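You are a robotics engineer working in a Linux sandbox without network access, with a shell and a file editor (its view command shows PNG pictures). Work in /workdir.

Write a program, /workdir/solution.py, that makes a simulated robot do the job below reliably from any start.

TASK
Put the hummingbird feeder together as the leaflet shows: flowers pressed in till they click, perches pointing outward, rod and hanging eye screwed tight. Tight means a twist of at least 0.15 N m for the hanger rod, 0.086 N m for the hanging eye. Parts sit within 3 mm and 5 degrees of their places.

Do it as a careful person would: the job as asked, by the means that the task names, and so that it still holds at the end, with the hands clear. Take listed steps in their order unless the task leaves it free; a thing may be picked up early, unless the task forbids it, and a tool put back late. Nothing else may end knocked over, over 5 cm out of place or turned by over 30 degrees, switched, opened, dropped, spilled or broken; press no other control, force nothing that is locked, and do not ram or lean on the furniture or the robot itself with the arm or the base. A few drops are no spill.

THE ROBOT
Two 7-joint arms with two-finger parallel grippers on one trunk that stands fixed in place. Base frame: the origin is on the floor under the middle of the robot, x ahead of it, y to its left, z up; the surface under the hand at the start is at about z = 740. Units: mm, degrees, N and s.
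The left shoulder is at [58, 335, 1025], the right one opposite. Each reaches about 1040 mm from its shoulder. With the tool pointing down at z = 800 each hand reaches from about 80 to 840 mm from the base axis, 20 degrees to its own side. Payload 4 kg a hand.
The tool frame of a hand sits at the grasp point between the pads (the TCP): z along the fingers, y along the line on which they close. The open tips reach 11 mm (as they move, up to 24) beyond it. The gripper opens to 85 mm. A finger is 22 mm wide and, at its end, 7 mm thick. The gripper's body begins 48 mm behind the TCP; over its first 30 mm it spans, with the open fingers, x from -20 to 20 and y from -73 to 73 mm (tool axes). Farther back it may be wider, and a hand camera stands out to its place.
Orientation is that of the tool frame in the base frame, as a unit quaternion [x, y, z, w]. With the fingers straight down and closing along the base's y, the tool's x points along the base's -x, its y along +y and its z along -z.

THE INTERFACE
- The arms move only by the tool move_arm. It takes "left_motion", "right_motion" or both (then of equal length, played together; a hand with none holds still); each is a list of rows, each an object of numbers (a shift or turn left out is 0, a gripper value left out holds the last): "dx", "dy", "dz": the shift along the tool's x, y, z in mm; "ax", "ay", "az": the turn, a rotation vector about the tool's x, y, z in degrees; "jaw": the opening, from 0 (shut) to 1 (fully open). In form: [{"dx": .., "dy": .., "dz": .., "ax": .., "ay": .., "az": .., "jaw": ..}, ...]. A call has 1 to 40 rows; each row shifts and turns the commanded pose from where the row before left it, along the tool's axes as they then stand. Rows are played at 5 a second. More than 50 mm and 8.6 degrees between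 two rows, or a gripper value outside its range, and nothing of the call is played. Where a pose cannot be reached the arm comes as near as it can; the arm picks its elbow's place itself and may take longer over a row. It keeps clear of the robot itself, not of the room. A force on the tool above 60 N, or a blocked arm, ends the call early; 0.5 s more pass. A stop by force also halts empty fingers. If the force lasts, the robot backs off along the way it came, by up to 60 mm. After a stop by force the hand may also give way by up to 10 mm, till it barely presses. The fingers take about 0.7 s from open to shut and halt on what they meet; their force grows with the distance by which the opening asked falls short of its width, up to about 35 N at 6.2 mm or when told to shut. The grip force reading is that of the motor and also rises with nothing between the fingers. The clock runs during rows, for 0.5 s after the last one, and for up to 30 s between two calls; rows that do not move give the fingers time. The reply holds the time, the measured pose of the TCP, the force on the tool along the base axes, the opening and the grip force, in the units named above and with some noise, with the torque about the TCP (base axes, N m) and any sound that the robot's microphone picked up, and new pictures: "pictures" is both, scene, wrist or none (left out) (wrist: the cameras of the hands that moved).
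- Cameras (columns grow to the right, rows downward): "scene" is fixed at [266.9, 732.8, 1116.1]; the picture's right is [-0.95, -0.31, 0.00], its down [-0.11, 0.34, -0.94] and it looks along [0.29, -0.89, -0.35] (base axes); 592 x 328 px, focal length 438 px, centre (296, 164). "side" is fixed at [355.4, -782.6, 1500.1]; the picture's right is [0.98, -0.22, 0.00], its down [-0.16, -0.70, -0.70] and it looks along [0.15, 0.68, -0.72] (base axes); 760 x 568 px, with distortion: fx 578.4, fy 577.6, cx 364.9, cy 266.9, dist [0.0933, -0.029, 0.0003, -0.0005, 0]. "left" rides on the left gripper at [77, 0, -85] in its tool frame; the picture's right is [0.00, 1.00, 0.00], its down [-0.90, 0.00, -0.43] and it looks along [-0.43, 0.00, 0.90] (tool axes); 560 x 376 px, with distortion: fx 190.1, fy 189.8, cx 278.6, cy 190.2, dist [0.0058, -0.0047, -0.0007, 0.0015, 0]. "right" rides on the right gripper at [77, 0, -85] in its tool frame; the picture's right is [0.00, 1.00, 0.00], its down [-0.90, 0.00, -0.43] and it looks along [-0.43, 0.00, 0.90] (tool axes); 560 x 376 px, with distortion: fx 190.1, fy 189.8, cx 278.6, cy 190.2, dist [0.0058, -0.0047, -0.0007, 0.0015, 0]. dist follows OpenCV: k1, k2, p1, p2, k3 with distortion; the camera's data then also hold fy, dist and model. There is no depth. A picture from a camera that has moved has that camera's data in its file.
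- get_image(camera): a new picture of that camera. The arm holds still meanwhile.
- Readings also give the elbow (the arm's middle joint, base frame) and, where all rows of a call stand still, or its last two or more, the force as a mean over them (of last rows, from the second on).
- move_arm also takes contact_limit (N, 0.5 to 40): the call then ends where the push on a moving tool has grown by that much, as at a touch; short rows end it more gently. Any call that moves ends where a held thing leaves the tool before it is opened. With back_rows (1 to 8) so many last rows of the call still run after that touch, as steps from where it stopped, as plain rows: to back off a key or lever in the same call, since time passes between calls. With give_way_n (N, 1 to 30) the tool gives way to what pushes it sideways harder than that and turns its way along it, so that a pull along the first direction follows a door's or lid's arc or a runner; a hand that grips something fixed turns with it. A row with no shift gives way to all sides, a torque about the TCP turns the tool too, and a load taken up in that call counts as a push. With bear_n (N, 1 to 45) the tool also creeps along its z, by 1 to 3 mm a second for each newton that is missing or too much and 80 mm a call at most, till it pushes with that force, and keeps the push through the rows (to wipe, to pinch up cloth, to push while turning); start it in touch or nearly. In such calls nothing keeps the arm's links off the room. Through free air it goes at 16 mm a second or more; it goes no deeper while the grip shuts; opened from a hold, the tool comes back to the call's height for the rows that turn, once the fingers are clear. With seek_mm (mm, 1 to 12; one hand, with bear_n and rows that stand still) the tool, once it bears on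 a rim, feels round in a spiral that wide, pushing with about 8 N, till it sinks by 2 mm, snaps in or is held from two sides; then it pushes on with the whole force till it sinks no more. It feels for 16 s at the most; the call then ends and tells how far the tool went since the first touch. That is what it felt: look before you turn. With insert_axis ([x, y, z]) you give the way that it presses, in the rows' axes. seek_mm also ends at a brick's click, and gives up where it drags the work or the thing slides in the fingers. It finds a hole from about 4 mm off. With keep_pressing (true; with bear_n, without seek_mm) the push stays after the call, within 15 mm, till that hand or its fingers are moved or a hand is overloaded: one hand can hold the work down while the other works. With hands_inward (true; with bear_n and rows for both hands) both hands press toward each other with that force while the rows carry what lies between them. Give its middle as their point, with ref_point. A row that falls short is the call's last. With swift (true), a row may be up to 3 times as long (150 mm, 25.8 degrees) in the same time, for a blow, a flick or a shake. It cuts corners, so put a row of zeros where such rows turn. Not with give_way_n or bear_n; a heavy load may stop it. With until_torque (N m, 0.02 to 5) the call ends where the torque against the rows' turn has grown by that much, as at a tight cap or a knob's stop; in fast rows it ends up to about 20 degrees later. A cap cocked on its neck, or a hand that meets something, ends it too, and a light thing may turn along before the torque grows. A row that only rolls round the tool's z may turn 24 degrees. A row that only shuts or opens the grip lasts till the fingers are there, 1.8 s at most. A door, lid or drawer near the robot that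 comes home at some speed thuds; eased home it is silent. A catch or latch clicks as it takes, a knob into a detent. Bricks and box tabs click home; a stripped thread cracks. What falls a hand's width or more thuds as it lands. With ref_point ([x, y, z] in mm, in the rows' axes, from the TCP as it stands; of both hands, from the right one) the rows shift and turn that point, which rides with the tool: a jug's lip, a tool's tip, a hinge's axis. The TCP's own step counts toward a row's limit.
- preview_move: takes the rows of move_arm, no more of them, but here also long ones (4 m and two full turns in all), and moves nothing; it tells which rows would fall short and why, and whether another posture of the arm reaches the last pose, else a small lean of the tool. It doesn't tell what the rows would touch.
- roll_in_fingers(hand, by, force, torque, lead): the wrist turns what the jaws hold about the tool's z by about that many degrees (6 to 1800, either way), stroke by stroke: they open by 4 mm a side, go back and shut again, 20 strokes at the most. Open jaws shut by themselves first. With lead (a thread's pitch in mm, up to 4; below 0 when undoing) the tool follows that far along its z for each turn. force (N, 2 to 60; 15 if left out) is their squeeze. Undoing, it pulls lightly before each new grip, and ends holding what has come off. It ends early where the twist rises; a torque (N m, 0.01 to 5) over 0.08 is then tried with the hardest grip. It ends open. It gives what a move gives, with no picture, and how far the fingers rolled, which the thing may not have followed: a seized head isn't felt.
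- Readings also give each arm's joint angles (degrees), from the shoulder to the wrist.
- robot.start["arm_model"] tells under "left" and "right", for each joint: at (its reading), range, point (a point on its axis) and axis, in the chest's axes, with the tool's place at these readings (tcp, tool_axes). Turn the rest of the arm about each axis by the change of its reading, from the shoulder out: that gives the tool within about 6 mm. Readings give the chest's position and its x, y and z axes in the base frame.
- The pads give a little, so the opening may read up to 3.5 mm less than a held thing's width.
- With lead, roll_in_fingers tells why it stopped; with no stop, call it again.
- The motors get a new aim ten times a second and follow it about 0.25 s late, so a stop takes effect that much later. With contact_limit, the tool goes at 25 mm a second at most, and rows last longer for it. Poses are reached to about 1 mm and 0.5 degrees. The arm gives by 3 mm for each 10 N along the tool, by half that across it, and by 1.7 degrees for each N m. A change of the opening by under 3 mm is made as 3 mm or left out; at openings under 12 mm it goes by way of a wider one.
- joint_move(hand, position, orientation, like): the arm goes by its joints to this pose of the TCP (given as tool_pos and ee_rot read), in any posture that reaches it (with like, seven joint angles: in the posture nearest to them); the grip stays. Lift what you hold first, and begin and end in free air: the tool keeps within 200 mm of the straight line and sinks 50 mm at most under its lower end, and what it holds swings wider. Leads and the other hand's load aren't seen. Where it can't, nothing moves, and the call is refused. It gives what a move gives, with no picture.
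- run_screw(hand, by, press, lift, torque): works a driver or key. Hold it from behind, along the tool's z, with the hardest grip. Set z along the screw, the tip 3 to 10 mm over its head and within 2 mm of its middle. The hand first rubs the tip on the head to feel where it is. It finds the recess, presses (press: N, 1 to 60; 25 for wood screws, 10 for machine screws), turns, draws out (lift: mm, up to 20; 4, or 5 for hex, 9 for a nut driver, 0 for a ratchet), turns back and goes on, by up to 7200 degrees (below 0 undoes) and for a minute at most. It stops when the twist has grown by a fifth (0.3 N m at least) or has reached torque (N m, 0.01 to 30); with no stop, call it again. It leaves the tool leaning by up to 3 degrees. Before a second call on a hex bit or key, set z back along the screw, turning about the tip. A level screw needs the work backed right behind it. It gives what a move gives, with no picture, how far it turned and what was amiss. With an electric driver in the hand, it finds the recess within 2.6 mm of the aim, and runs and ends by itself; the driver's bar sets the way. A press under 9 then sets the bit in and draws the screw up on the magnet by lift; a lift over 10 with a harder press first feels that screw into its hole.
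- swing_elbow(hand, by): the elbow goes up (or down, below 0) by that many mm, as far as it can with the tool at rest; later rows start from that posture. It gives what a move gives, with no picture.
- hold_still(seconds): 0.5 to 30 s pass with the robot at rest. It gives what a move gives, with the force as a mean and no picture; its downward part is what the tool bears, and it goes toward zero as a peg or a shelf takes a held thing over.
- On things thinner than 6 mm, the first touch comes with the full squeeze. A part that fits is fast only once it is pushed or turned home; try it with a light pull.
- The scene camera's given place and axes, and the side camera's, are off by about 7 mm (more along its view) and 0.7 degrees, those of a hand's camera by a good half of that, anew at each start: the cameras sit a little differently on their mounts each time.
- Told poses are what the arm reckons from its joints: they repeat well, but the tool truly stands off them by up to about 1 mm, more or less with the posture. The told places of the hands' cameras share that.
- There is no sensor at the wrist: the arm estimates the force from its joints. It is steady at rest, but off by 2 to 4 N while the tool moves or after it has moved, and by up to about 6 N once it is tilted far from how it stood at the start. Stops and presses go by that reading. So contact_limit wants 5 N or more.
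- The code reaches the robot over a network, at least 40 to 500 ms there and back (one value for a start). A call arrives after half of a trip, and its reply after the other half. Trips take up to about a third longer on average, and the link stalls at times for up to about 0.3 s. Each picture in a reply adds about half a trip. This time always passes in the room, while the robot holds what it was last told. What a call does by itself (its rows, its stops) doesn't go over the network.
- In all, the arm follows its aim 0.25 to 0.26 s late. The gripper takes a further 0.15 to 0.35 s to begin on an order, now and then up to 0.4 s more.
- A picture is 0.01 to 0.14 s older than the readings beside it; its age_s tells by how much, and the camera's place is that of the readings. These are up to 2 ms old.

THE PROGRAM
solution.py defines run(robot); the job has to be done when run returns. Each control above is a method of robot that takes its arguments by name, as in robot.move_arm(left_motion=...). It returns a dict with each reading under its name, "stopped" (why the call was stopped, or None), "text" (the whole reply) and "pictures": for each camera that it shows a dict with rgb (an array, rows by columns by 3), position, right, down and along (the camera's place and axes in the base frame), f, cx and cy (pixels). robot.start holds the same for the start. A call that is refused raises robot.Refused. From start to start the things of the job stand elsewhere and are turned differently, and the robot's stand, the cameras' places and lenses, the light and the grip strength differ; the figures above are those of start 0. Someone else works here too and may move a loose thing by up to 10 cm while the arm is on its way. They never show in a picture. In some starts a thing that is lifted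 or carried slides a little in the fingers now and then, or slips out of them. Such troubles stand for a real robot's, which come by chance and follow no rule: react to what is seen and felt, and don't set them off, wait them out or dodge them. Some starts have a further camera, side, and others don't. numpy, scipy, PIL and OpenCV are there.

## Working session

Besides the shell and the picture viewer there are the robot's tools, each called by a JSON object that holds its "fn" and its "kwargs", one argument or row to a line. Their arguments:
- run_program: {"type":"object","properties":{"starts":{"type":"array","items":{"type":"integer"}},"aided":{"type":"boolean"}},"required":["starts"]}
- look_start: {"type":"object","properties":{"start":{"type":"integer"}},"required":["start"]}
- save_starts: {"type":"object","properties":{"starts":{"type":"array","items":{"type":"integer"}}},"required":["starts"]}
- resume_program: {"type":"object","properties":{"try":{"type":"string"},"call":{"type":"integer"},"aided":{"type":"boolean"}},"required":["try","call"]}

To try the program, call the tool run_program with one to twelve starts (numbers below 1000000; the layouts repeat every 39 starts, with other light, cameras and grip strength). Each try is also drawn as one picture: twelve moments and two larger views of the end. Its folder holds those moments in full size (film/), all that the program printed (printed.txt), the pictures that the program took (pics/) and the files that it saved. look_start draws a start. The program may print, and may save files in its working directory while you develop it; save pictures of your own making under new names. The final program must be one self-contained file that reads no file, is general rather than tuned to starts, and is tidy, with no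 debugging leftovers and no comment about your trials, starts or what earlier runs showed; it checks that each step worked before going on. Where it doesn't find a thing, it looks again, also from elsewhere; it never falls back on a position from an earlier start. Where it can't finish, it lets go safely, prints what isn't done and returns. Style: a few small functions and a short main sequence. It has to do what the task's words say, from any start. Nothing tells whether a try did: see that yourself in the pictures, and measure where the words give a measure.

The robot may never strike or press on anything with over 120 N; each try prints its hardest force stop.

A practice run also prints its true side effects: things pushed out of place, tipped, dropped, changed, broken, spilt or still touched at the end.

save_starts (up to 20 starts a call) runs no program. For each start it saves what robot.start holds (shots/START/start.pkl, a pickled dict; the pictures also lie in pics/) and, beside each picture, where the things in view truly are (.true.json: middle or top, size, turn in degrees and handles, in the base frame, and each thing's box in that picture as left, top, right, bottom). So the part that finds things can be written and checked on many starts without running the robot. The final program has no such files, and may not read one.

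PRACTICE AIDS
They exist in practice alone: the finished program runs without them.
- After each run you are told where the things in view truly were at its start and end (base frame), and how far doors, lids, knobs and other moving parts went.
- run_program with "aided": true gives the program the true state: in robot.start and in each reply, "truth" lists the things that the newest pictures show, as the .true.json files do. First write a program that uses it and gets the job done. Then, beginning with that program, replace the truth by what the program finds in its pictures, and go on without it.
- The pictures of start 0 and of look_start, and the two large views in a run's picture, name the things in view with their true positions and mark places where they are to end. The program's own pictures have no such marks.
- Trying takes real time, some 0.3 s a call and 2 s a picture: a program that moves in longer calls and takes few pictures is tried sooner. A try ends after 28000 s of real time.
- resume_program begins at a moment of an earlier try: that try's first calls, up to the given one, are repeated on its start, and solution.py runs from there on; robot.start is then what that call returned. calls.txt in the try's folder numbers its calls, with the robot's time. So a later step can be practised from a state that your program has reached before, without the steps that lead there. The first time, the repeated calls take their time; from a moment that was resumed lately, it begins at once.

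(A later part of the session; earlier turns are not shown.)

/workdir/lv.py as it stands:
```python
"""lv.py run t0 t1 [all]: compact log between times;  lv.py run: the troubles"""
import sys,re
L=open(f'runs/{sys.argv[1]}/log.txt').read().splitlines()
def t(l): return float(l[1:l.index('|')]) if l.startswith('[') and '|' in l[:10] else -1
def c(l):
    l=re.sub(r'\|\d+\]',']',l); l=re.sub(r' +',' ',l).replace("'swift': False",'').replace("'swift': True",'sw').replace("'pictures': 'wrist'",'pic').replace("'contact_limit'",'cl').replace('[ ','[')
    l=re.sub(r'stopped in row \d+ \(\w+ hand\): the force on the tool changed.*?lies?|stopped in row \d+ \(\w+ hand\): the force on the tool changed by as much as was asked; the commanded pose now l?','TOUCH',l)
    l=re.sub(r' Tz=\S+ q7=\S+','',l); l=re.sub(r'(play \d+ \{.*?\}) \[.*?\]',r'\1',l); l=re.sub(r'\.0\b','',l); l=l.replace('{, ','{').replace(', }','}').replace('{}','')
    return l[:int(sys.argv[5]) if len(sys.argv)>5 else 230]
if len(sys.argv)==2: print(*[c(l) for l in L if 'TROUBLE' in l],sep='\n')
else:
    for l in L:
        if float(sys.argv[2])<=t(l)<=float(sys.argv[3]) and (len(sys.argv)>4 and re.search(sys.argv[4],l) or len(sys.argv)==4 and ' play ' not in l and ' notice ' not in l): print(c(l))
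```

View /workdir/v/m.png

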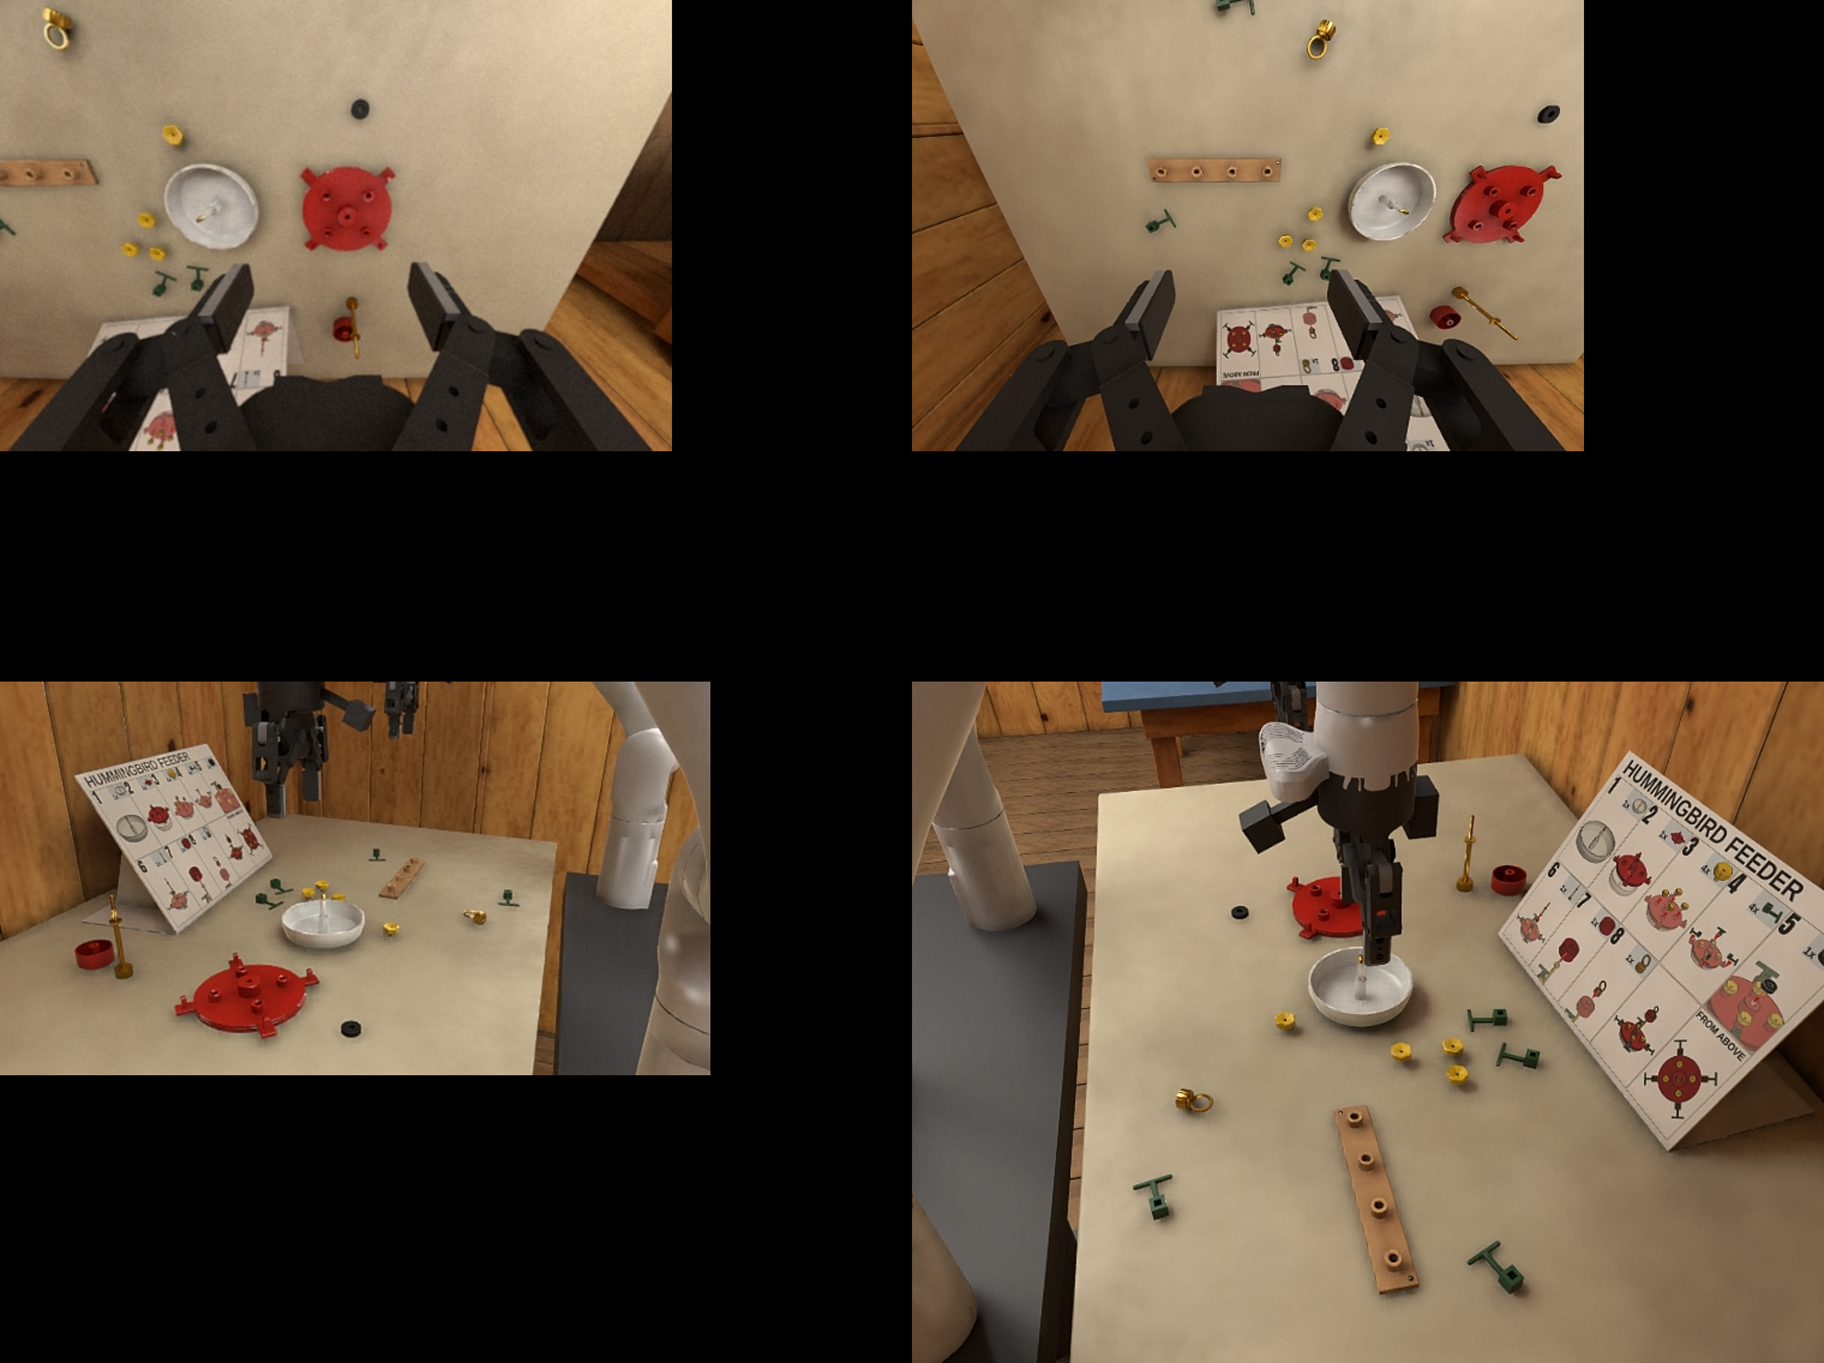

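{"fn": "run_program", "kwargs": {
  "starts": [4,10,11,12,13,14,15,17],
  "aided": true
}}

```text
start 4: the program ran to its end; ended at 970 s after 380 calls; force stops 0; side effects: none; picture: runs/020_start4/film.png
truly, at the start (base frame, mm): nectar bowl middle [627.0, -139.0, 778.0], turned -91.0 degrees; feeder cover middle [691.0, 90.0, 754.0], turned 131.0 degrees; green perch middle [456.0, -227.0, 748.0], turned -25.0 degrees; green perch middle [668.0, -260.0, 748.0], turned -159.0 degrees; green perch middle [771.0, -503.0, 748.0], turned 0.0 degrees; green perch middle [454.0, -580.0, 748.0], turned -106.0 degrees; sealing washer middle [478.0, 201.0, 744.0], turned 68.0 degrees; ant moat middle [522.0, 86.0, 755.0], turned -132.0 degrees; feeder flower middle [589.0, -273.0, 750.0], turned 62.0 degrees; feeder flower middle [762.0, -202.0, 750.0], turned -122.0 degrees; feeder flower middle [453.0, -502.0, 750.0], turned -46.0 degrees; feeder flower middle [708.0, -405.0, 750.0], turned -70.0 degrees; hanger rod middle [719.0, 254.0, 804.0], turned -109.0 degrees; hanging eye middle [771.0, -130.0, 752.0], turned 135.0 degrees
truly, at the end (base frame, mm): nectar bowl middle [475.0, -67.0, 778.0], turned -148.0 degrees; feeder cover middle [475.0, -67.0, 783.0], turned 39.0 degrees; green perch middle [465.0, -170.0, 788.0], turned -96.0 degrees; green perch middle [373.0, -58.0, 788.0], turned 175.0 degrees; green perch middle [485.0, 35.0, 788.0], turned 85.0 degrees; green perch middle [578.0, -78.0, 788.0], turned -6.0 degrees; sealing washer middle [475.0, -67.0, 802.0], turned -11.0 degrees; ant moat middle [474.0, -67.0, 911.0], turned -154.0 degrees; feeder flower middle [471.0, -114.0, 792.0], turned 26.0 degrees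; feeder flower middle [522.0, -72.0, 792.0], turned -154.0 degrees; feeder flower middle [480.0, -21.0, 792.0], turned -49.0 degrees; feeder flower middle [428.0, -63.0, 792.0], turned -134.0 degrees; hanger rod middle [475.0, -67.0, 870.0], turned -9.0 degrees; hanging eye middle [475.0, -67.0, 947.0], turned 147.0 degrees
The feeder is put together.

start 10: the program ran to its end; ended at 452 s after 209 calls; force stops 0; side effects: none; picture: runs/020_start10/film.png
truly, at the start (base frame, mm): nectar bowl middle [511.0, -29.0, 778.0], turned 87.0 degrees; feeder cover middle [566.0, 250.0, 754.0], turned -65.0 degrees; green perch middle [760.0, 96.0, 748.0], turned 146.0 degrees; green perch middle [451.0, -343.0, 748.0], turned 90.0 degrees; green perch middle [651.0, -309.0, 748.0], turned 83.0 degrees; green perch middle [485.0, -428.0, 748.0], turned -137.0 degrees; sealing washer middle [562.0, 78.0, 744.0], turned 118.0 degrees; ant moat middle [754.0, 439.0, 755.0], turned -52.0 degrees; feeder flower middle [481.0, -149.0, 750.0], turned 168.0 degrees; feeder flower middle [622.0, -108.0, 750.0], turned -119.0 degrees; feeder flower middle [723.0, -447.0, 750.0], turned -44.0 degrees; feeder flower middle [722.0, -75.0, 750.0], turned 72.0 degrees; hanger rod middle [826.0, 315.0, 804.0], turned -64.0 degrees; hanging eye middle [677.0, 107.0, 752.0], turned 62.0 degrees
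truly, at the end (base frame, mm): nectar bowl middle [435.0, 3.0, 778.0], turned 100.0 degrees; feeder cover middle [436.0, 3.0, 783.0], turned -104.0 degrees; green perch middle [347.0, -50.0, 788.0], turned -148.0 degrees; green perch middle [524.0, 55.0, 788.0], turned 31.0 degrees; green perch middle [383.0, 91.0, 788.0], turned 120.0 degrees; green perch middle [488.0, -85.0, 788.0], turned -59.0 degrees; sealing washer middle [435.0, 3.0, 802.0], turned 100.0 degrees; ant moat middle [754.0, 439.0, 755.0], turned -52.0 degrees; feeder flower middle [395.0, -21.0, 792.0], turned 165.0 degrees; feeder flower middle [411.0, 43.0, 792.0], turned -95.0 degrees; feeder flower middle [460.0, -38.0, 792.0], turned 1.0 degrees; feeder flower middle [476.0, 27.0, 792.0], turned 61.0 degrees; hanger rod middle [435.0, 3.0, 876.0], turned 46.0 degrees; hanging eye middle [677.0, 107.0, 752.0], turned 62.0 degrees
Trying again: the fingers missed the bowl.
Trying again: a pose was out of reach.
Trying again: a pose was out of reach.
Trying again: a pose was out of reach.
Trying again: a pose was out of reach.
Trying again: a pose was out of reach.
Trying again: a pose was out of reach.
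Trying again: a pose was out of reach.
Trying again: a pose was out of reach.
Trying again: a pose was out of reach.
Not done: a pose was out of reach. Parts left: rod, moat, eye

start 11: the program ran to its end; ended at 1239 s after 421 calls; force stops 0; side effects: none; picture: runs/020_start11/film.png
truly, at the start (base frame, mm): nectar bowl middle [591.0, -42.0, 778.0], turned -175.0 degrees; feeder cover middle [641.0, 173.0, 754.0], turned 178.0 degrees; green perch middle [308.0, -323.0, 748.0], turned -179.0 degrees; green perch middle [781.0, -251.0, 748.0], turned -174.0 degrees; green perch middle [762.0, -318.0, 748.0], turned 175.0 degrees; green perch middle [456.0, -42.0, 748.0], turned -63.0 degrees; sealing washer middle [489.0, 373.0, 744.0], turned -36.0 degrees; ant moat middle [404.0, 128.0, 755.0], turned 26.0 degrees; feeder flower middle [691.0, -301.0, 750.0], turned -148.0 degrees; feeder flower middle [701.0, -75.0, 750.0], turned 167.0 degrees; feeder flower middle [474.0, -115.0, 750.0], turned -51.0 degrees; feeder flower middle [606.0, -443.0, 750.0], turned -53.0 degrees; hanger rod middle [702.0, 335.0, 804.0], turned -79.0 degrees; hanging eye middle [559.0, -305.0, 752.0], turned -101.0 degrees
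truly, at the end (base frame, mm): nectar bowl middle [332.0, -200.0, 778.0], turned 97.0 degrees; feeder cover middle [331.0, -200.0, 783.0], turned 59.0 degrees; green perch middle [356.0, -299.0, 788.0], turned -76.0 degrees; green perch middle [306.0, -99.0, 788.0], turned 103.0 degrees; green perch middle [231.0, -224.0, 788.0], turned -167.0 degrees; green perch middle [431.0, -175.0, 788.0], turned 13.0 degrees; sealing washer middle [332.0, -199.0, 802.0], turned -176.0 degrees; ant moat middle [332.0, -200.0, 911.0], turned 29.0 degrees; feeder flower middle [286.0, -211.0, 792.0], turned 130.0 degrees; feeder flower middle [320.0, -154.0, 792.0], turned 122.0 degrees; feeder flower middle [377.0, -188.0, 792.0], turned -118.0 degrees; feeder flower middle [343.0, -245.0, 792.0], turned -32.0 degrees; hanger rod middle [332.0, -200.0, 870.0], turned 3.0 degrees; hanging eye middle [331.0, -200.0, 947.0], turned 52.0 degrees
Trying again: the rod does not screw down.
The feeder is put together.

start 12: the program ran to its end; ended at 1175 s after 405 calls; force stops 1, the hardest at 60 N; side effects: none; picture: runs/020_start12/film.png
truly, at the start (base frame, mm): nectar bowl middle [658.0, -54.0, 778.0], turned -173.0 degrees; feeder cover middle [652.0, 213.0, 754.0], turned -105.0 degrees; green perch middle [538.0, -54.0, 748.0], turned 75.0 degrees; green perch middle [429.0, -65.0, 748.0], turned -161.0 degrees; green perch middle [732.0, -282.0, 748.0], turned -80.0 degrees; green perch middle [412.0, -149.0, 748.0], turned 96.0 degrees; sealing washer middle [433.0, 339.0, 744.0], turned 33.0 degrees; ant moat middle [450.0, 232.0, 755.0], turned 26.0 degrees; feeder flower middle [660.0, -236.0, 750.0], turned 168.0 degrees;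 feeder flower middle [758.0, -350.0, 750.0], turned -146.0 degrees; feeder flower middle [604.0, -432.0, 750.0], turned 138.0 degrees; feeder flower middle [552.0, -421.0, 750.0], turned -74.0 degrees; hanger rod middle [594.0, 348.0, 804.0], turned -105.0 degrees; hanging eye middle [396.0, 33.0, 752.0], turned 9.0 degrees
truly, at the end (base frame, mm): nectar bowl middle [559.0, 253.0, 778.0], turned 116.0 degrees; feeder cover middle [559.0, 253.0, 783.0], turned 153.0 degrees; green perch middle [657.0, 285.0, 788.0], turned 17.0 degrees; green perch middle [526.0, 351.0, 788.0], turned 108.0 degrees; green perch middle [591.0, 155.0, 788.0], turned -72.0 degrees; green perch middle [461.0, 220.0, 788.0], turned -162.0 degrees; sealing washer middle [559.0, 253.0, 802.0], turned -77.0 degrees; ant moat middle [559.0, 252.0, 911.0], turned -165.0 degrees; feeder flower middle [514.0, 238.0, 792.0], turned 119.0 degrees; feeder flower middle [544.0, 298.0, 792.0], turned 175.0 degrees; feeder flower middle [574.0, 208.0, 792.0], turned 69.0 degrees; feeder flower middle [603.0, 268.0, 792.0], turned -89.0 degrees; hanger rod middle [559.0, 253.0, 870.0], turned -23.0 degrees; hanging eye middle [559.0, 253.0, 947.0], turned -75.0 degrees
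Trying again: stopped in row 21 (left hand): the force on the tool passed its limit at 60 N (the readings are from after the stop); the commanded pose is now the measured one.
Trying again: found no way to take the eye.
The feeder is put together.

start 13: the program ran to its end; ended at 925 s after 359 calls; force stops 0; side effects: none; picture: runs/020_start13/film.png
truly, at the start (base frame, mm): nectar bowl middle [604.0, -95.0, 778.0], turned -151.0 degrees; feeder cover middle [594.0, 147.0, 754.0], turned 111.0 degrees; green perch middle [409.0, -200.0, 748.0], turned -62.0 degrees; green perch middle [396.0, -372.0, 748.0], turned 123.0 degrees; green perch middle [787.0, -433.0, 748.0], turned -170.0 degrees; green perch middle [622.0, -352.0, 748.0], turned -109.0 degrees; sealing washer middle [381.0, 31.0, 744.0], turned -123.0 degrees; ant moat middle [436.0, 336.0, 755.0], turned -45.0 degrees; feeder flower middle [437.0, 3.0, 750.0], turned -41.0 degrees; feeder flower middle [755.0, -296.0, 750.0], turned -127.0 degrees; feeder flower middle [683.0, -313.0, 750.0], turned 164.0 degrees; feeder flower middle [618.0, -513.0, 750.0], turned -101.0 degrees; hanger rod middle [577.0, 355.0, 804.0], turned -88.0 degrees; hanging eye middle [622.0, -266.0, 752.0], turned -62.0 degrees
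truly, at the end (base frame, mm): nectar bowl middle [358.0, 187.0, 778.0], turned -120.0 degrees; feeder cover middle [357.0, 186.0, 783.0], turned 96.0 degrees; green perch middle [292.0, 107.0, 788.0], turned -129.0 degrees; green perch middle [277.0, 251.0, 788.0], turned 141.0 degrees; green perch middle [421.0, 266.0, 788.0], turned 51.0 degrees; green perch middle [437.0, 122.0, 788.0], turned -39.0 degrees; sealing washer middle [357.0, 187.0, 802.0], turned -121.0 degrees; ant moat middle [357.0, 187.0, 911.0], turned -82.0 degrees; feeder flower middle [394.0, 157.0, 792.0], turned -12.0 degrees; feeder flower middle [328.0, 150.0, 792.0], turned -72.0 degrees; feeder flower middle [387.0, 223.0, 792.0], turned -180.0 degrees; feeder flower middle [321.0, 216.0, 792.0], turned -14.0 degrees; hanger rod middle [358.0, 187.0, 870.0], turned -40.0 degrees; hanging eye middle [357.0, 187.0, 947.0], turned -5.0 degrees
Trying again: a part slipped out of the fingers.
Trying again: a part slipped out of the fingers.
The feeder is put together.

start 14: the program ran to its end; ended at 861 s after 350 calls; force stops 0; side effects: none; picture: runs/020_start14/film.png
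truly, at the start (base frame, mm): nectar bowl middle [624.0, -127.0, 778.0], turned -84.0 degrees; feeder cover middle [541.0, 99.0, 754.0], turned 116.0 degrees; green perch middle [485.0, -173.0, 748.0], turned 175.0 degrees; green perch middle [405.0, -482.0, 748.0], turned 78.0 degrees; green perch middle [615.0, -419.0, 748.0], turned 97.0 degrees; green perch middle [747.0, -304.0, 748.0], turned -152.0 degrees; sealing washer middle [672.0, 300.0, 744.0], turned -176.0 degrees; ant moat middle [778.0, 31.0, 755.0], turned 133.0 degrees; feeder flower middle [676.0, -326.0, 750.0], turned -155.0 degrees; feeder flower middle [606.0, -288.0, 750.0], turned -96.0 degrees; feeder flower middle [771.0, -190.0, 750.0], turned 49.0 degrees; feeder flower middle [489.0, -331.0, 750.0], turned 142.0 degrees; hanger rod middle [772.0, 221.0, 804.0], turned -58.0 degrees; hanging eye middle [769.0, -96.0, 752.0], turned -149.0 degrees
truly, at the end (base frame, mm): nectar bowl middle [415.0, -15.0, 778.0], turned 1.0 degrees; feeder cover middle [414.0, -15.0, 783.0], turned 179.0 degrees; green perch middle [340.0, -86.0, 788.0], turned -136.0 degrees; green perch middle [343.0, 59.0, 788.0], turned 134.0 degrees; green perch middle [486.0, -89.0, 788.0], turned -46.0 degrees; green perch middle [488.0, 56.0, 788.0], turned 44.0 degrees; sealing washer middle [414.0, -15.0, 802.0], turned 174.0 degrees; ant moat middle [414.0, -15.0, 911.0], turned 144.0 degrees; feeder flower middle [447.0, -49.0, 792.0], turned -131.0 degrees; feeder flower middle [381.0, -48.0, 792.0], turned 11.0 degrees; feeder flower middle [382.0, 19.0, 792.0], turned 150.0 degrees; feeder flower middle [448.0, 17.0, 792.0], turned -123.0 degrees; hanger rod middle [415.0, -15.0, 870.0], turned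 45.0 degrees; hanging eye middle [415.0, -15.0, 947.0], turned 71.0 degrees
Trying again: the fingers missed the perch.
The feeder is put together.

start 15: the program ran to its end; ended at 855 s after 338 calls; force stops 0; side effects: none; picture: runs/020_start15/film.png
truly, at the start (base frame, mm): nectar bowl middle [608.0, -132.0, 778.0], turned -93.0 degrees; feeder cover middle [663.0, 102.0, 754.0], turned 174.0 degrees; green perch middle [617.0, -313.0, 748.0], turned -138.0 degrees; green perch middle [724.0, -315.0, 748.0], turned 105.0 degrees; green perch middle [454.0, -175.0, 748.0], turned 20.0 degrees; green perch middle [653.0, -512.0, 748.0], turned 73.0 degrees; sealing washer middle [484.0, -11.0, 744.0], turned 138.0 degrees; ant moat middle [826.0, 33.0, 755.0], turned -121.0 degrees; feeder flower middle [464.0, -378.0, 750.0], turned -171.0 degrees; feeder flower middle [471.0, -112.0, 750.0], turned -87.0 degrees; feeder flower middle [668.0, -640.0, 750.0], turned -28.0 degrees; feeder flower middle [723.0, -401.0, 750.0], turned 69.0 degrees; hanger rod middle [660.0, 229.0, 804.0], turned -127.0 degrees; hanging eye middle [746.0, -83.0, 752.0], turned -106.0 degrees
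truly, at the end (base frame, mm): nectar bowl middle [488.0, 153.0, 778.0], turned -103.0 degrees; feeder cover middle [488.0, 153.0, 783.0], turned 126.0 degrees; green perch middle [471.0, 51.0, 788.0], turned -100.0 degrees; green perch middle [387.0, 170.0, 788.0], turned 171.0 degrees; green perch middle [505.0, 254.0, 788.0], turned 81.0 degrees; green perch middle [589.0, 136.0, 788.0], turned -10.0 degrees; sealing washer middle [488.0, 153.0, 802.0], turned 129.0 degrees; ant moat middle [488.0, 153.0, 911.0], turned -50.0 degrees; feeder flower middle [480.0, 107.0, 792.0], turned -155.0 degrees; feeder flower middle [442.0, 161.0, 792.0], turned -115.0 degrees; feeder flower middle [534.0, 145.0, 792.0], turned 49.0 degrees; feeder flower middle [496.0, 199.0, 792.0], turned 78.0 degrees; hanger rod middle [488.0, 153.0, 870.0], turned 1.0 degrees; hanging eye middle [488.0, 152.0, 947.0], turned 91.0 degrees
The feeder is put together.

start 17: the program ran to its end; ended at 896 s after 368 calls; force stops 0; side effects: none; picture: runs/020_start17/film.png
truly, at the start (base frame, mm): nectar bowl middle [549.0, 27.0, 778.0], turned -174.0 degrees; feeder cover middle [565.0, 240.0, 754.0], turned 0.0 degrees; green perch middle [703.0, -52.0, 748.0], turned 168.0 degrees; green perch middle [596.0, -393.0, 748.0], turned 113.0 degrees; green perch middle [270.0, -240.0, 748.0], turned 100.0 degrees; green perch middle [718.0, -127.0, 748.0], turned 148.0 degrees; sealing washer middle [409.0, 257.0, 744.0], turned -126.0 degrees; ant moat middle [839.0, 241.0, 755.0], turned 71.0 degrees; feeder flower middle [640.0, -102.0, 750.0], turned -2.0 degrees; feeder flower middle [574.0, -98.0, 750.0], turned 108.0 degrees; feeder flower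 middle [441.0, -11.0, 750.0], turned -179.0 degrees; feeder flower middle [631.0, -149.0, 750.0], turned -52.0 degrees; hanger rod middle [771.0, 255.0, 804.0], turned -109.0 degrees; hanging eye middle [319.0, -124.0, 752.0], turned 62.0 degrees
truly, at the end (base frame, mm): nectar bowl middle [386.0, 105.0, 778.0], turned 76.0 degrees; feeder cover middle [386.0, 104.0, 783.0], turned -167.0 degrees; green perch middle [298.0, 159.0, 788.0], turned 147.0 degrees; green perch middle [440.0, 192.0, 788.0], turned 59.0 degrees; green perch middle [331.0, 17.0, 788.0], turned -123.0 degrees; green perch middle [473.0, 50.0, 788.0], turned -32.0 degrees; sealing washer middle [386.0, 105.0, 802.0], turned 134.0 degrees; ant moat middle [386.0, 105.0, 911.0], turned 149.0 degrees; feeder flower middle [426.0, 80.0, 792.0], turned -84.0 degrees; feeder flower middle [410.0, 144.0, 792.0], turned -76.0 degrees; feeder flower middle [361.0, 65.0, 792.0], turned 44.0 degrees; feeder flower middle [346.0, 129.0, 792.0], turned -144.0 degrees; hanger rod middle [386.0, 105.0, 870.0], turned -168.0 degrees; hanging eye middle [385.0, 105.0, 947.0], turned -12.0 degrees
Trying again: the fingers missed the flower.
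The feeder is put together.
```

```bash
cd /workdir; python lv.py 020_start10; python lv.py 020_start10 395 440 . 250 | grep -v notice | head -32; tail -12 runs/020_start10/calls.txt
```

```text
[73.1] r TROUBLE the fingers missed the bowl
[431.8] l TROUBLE a pose was out of reach
[435.4] l TROUBLE a pose was out of reach
[437] l TROUBLE a pose was out of reach
[438.7] l TROUBLE a pose was out of reach
[438.7] l TROUBLE a pose was out of reach
[440.4] l TROUBLE a pose was out of reach
[442.1] l TROUBLE a pose was out of reach
[443.8] l TROUBLE a pose was out of reach
[445.5] l TROUBLE a pose was out of reach
[447.2] l TROUBLE a pose was out of reach
[448.9] l TROUBLE a pose was out of reach
[397.9] l play 6 {sw} p=[552.6 295.7 796.3] roll=246 gap=20.5 F=[-3.6, 3.4, 2.6] 
[400.1] l play 3 {cl: 6} p=[553.2 296.4 767.4] roll=246 gap=20.5 F=[-0.6, 3.2, 2.2] 
[401.5] l play 1  p=[553.1 296.5 767.4] roll=245 gap=8 F=[-0.3, 1.1, 1] 
[406.4] l play 21  p=[399. 228.1 803.2] roll=287 gap=8 F=[-0.2, 0, 0.2] TRUTH [([411, 242, 812], -143, 3)]
[407.8] l play 3 {cl: 6} p=[399.8 227.4 795.5] roll=288 gap=8 F=[0.9, 2.2, -0.8] TOUCHi TRUTH [([412, 242, 805], -143, 2)]
[409.1] l play 1  p=[399.8 227.4 795.6] roll=288 gap=20.5 F=[0.8, 2.1, -1] TRUTH [([413, 243, 804], -143, 0)]
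[409.1] l plan cost 0.5 left rod[410. 240. 740.] y140 t0 s1.00 w5.4 hc0 lean 0 roll 285 -> [436. 3. 806.] t0 seat
[411.8] l play 9 {sw, pic} p=[340.4 201. 956.3] roll=295 gap=17.1 F=[0, 1.8, -0.5] 
[413.4] l play 4 {sw, pic} p=[410.4 201.3 930.3] roll=291 gap=17.1 F=[-0.9, 3.8, 0.3] 
[413.4] l plan cost 1 left rod[413.3 244.7 740. ] y140 t0 s0.87 w5.4 hc0 lean 0 roll 295 -> [436. 3. 806.] t0 seat
[415.8] l play 5 {sw} p=[412.4 244.5 898.8] roll=295 gap=17.1 F=[-1, 1.2, -0.6] 
[418.4] l play 3 {cl: 6} p=[412.8 244.8 857.6] roll=295 gap=17.1 F=[-1.6, 1.4, 2.1] 
[419.7] l play 1  p=[412.8 244.8 857.7] roll=295 gap=5.7 F=[-1.5, 1.5, 2] 
[422.8] l play 12 {pic} p=[436.6 3.1 951.6] roll=292 gap=5.7 F=[-2.5, 2.9, -0.8] TRUTH [([436, 1, 899], -172, 0)]
[422.8] l refit [-0.2 0.27 0. 0. 0. 0.05] 1.00 [435.63 3.03] 30.89 TRUE cover [435, 1, 783] y31 t0 perch [1, 1, -1, 0] rod[436, 1, 899]y-172
[424.2] l play 3  p=[436.8 3.5 937. ] roll=292 gap=5.7 F=[-1.3, 2.9, 0.2] TRUTH [([436, 2, 884], -173, 0)]
[425.6] l play 3 {cl: 6} p=[435.4 2.6 929.7] roll=292 gap=5.7 F=[-3.2, 0.8, 1.3] TOUCHi TRUTH [([435, 1, 876], -173, 0)]
[425.6] l inserted rod 8.10 [0. 0. 0.]
[431.8] l play 40 {'bear_n': 8} p=[434.5 2.1 926.6] roll=128 gap=5.7 F=[0.8, -0.7, 2.4] TEXT left hand out of reach, approached as far as the arm can: row 28 (row 28: joint 6, 7 at its end (1 is at the shoulder); short by 0 mm and 4 degrees) left joi
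[431.8] l TROUBLE a pose was out of reach
[433.7] l play 1  p=[434.5 2. 926.3] roll=128 gap=17.9 F=[-2, 2.3, 0.7] 
[435.4] l play 10 {sw, pic} p=[432.5 2.4 946.3] roll=129 gap=85.1 F=[-1.7, 2.9, 0.9] TEXT left hand out of reach, approached as far as the arm can: row 1 (row 1: joint 6, 7 at its end (1 is at the shoulder); short by 31 mm and 0 degrees) left joints 
[435.4] l TROUBLE a pose was out of reach
[436.2] l play 1  p=[432.5 2.4 946.3] roll=129 gap=85.1 F=[-1.6, 2.9, 0.8] 
[437] l play 6 {sw, pic} p=[432.1 2.9 946.3] roll=128 gap=85.1 F=[-1.8, 3.3, -0.8] TEXT left hand out of reach, approached as far as the arm can: row 1 (row 1: joint 6, 7 at its end (1 is at the shoulder); short by 13 mm and 12 degrees) left joints a
[437] l TROUBLE a pose was out of reach
[437.9] l play 1  p=[432.1 2.8 946.3] roll=128 gap=85.1 F=[-1.8, 3.3, -0.7] 
[438.7] l play 6 {sw, pic} p=[431.2 3.1 946. ] roll=128 gap=85.1 F=[-0.9, 1.4, -0.5] TEXT left hand out of reach, approached as far as the arm can: row 1 (row 1: joint 6, 7 at its end (1 is at the shoulder); short by 13 mm and 12 degrees) left joints
[438.7] l TROUBLE a pose was out of reach
[438.7] l TROUBLE a pose was out of reach
[439.6] l play 1  p=[431.2 3. 946.1] roll=128 gap=85.1 F=[-1.2, 1.5, -0.4] 
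198 441.3 s move_arm
199 442.1 s move_arm
200 443.0 s move_arm
201 443.8 s move_arm
202 444.7 s move_arm
203 445.5 s move_arm
204 446.4 s move_arm
205 447.2 s move_arm
206 448.1 s move_arm
207 448.9 s move_arm
208 449.8 s move_arm
209 452.2 s move_arm
```

```bash
cd /workdir && for s in 4 11 12 13 14 15 17; do echo "== $s"; python lv.py 020_start$s | cut -c1-90; grep -h " rod \| eye \|swings" runs/020_start$s/log.txt | grep -v "plan\|play\|notice\|refit" | sed 's/^\[[^]]*\] //' | awk '{ if($2=="rod"||$2=="eye") printf "%s ", $3; else printf "\n  %s %s: ", $1,$0 }'; echo; done 2>&1 | cut -c1-260
```

```text
== 4


  l l inserted rod 8.20 [0. 0. 0.]: 5.50 5.20 4.80 4.70 4.30 3.80 3.50 3.30 2.80 2.50 2.00 1.50 1.40 0.60 0.70 0.70 
  r r inserted eye 4.80 [0. 0. 0.]: -2 2 -2 -3 2 1 -15 -37 
  r r swings [0.91; 6.36] [0.97; 5.83] [0.96; 6.35] [0.91; 6.52]: 
  r r swings [0.88; -0.32] [0.98; 0.22] [0.96; 0.12] [0.96; 1.28]: 
== 11
[858.5] l TROUBLE the rod does not screw down

  l l inserted rod 12.60 [0. 0. 0.]: 
  l l inserted rod 8.10 [2.2 0.  0. ]: 4.90 4.90 4.60 4.10 4.10 3.80 3.70 3.00 3.30 2.70 2.60 2.40 2.00 1.50 1.30 1.00 0.80 0.70 
  l l TROUBLE the rod does not screw down: 0.00 0.10 0.10 
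  l l inserted eye 5.00 [0. 0. 0.]: -4 -2 1 -5 -2 -2 -2 -42 
  l l swings [0.98; 6.04] [0.93; 7.08] [0.90; 5.76] [0.94; 6.20]: 
  r r swings [0.84; -0.41] [0.92; -1.02] [0.96; -0.67] [0.85; -0.35]: 
== 12
[844.8] l TROUBLE stopped in row 21 (left hand): the force on the tool passed its limit at
[895.3] r TROUBLE found no way to take the eye

  l l inserted rod 8.20 [0. 0. 0.]: 4.80 4.70 3.70 3.30 2.50 2.00 1.60 1.10 0.70 0.10 -0.10 0.00 
  l l inserted eye 4.80 [0. 0. 0.]: 1 3 2 -3 2 -3 -10 -37 
  l l swings [0.95; 5.98] [0.86; 6.97] [0.97; 7.16] [0.85; 6.34]: 
  l l swings [0.93; -0.92] [0.85; 0.12] [0.93; -0.70] [0.93; -1.13]: 
== 13
[361.8] l TROUBLE a part slipped out of the fingers
[670.9] r TROUBLE a part slipped out of the fingers

  l l inserted rod 7.50 [0. 0. 0.]: 4.90 4.10 3.60 2.80 2.20 1.60 1.20 0.70 0.10 0.20 0.20 
  r r inserted eye 4.80 [0. 0. 0.]: -2 1 -2 -3 -2 2 -18 -41 
  r r swings [0.98; 6.21] [0.85; 7.40] [0.96; 6.33] [0.86; 7.10]: 
  r r swings [0.97; -0.24] [0.84; 0.21] [0.98; 0.01] [0.83; -0.52]: 
== 14
[259.5] r TROUBLE the fingers missed the perch

  l l inserted rod 8.40 [0. 0. 0.]: 4.70 4.10 3.60 2.90 2.20 1.80 1.10 0.40 -0.10 -0.20 -0.10 
  l l inserted eye 4.90 [0. 0. 0.]: -2 2 -1 -1 -1 2 -7 -38 
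  l l swings [0.88; 7.71] [0.96; 7.16] [0.96; 6.86] [0.91; 6.78]: 
  l l swings [0.91; -0.31] [0.93; 0.14] [0.96; 0.16] [0.88; -0.02]: 
== 15


  l l inserted rod 8.00 [0. 0. 0.]: 4.60 3.90 3.10 2.70 2.10 1.60 0.90 0.50 -0.10 0.00 -0.20 
  l l inserted eye 4.90 [0. 0. 0.]: -2 -3 -3 1 -1 0 -2 -42 
  l l swings [0.93; 7.13] [0.98; 7.25] [0.90; 7.40] [0.95; 6.96]: 
  l l swings [0.97; 0.07] [0.95; 0.74] [0.92; 0.98] [0.97; 0.05]: 
== 17
[137.4] l TROUBLE the fingers missed the flower

  l l inserted rod 8.50 [0. 0. 0.]: 4.90 4.50 3.60 3.10 2.30 1.90 1.10 0.50 0.00 -0.10 -0.10 
  r r inserted eye 5.10 [0. 0. 0.]: -2 2 -3 -1 -3 -3 -6 -43 
  r r swings [0.96; 6.59] [0.84; 7.07] [0.84; 6.80] [0.99; 6.81]: 
  l l swings [0.91; 0.88] [0.97; -0.57] [0.95; -1.65] [0.92; -1.09]: 
```

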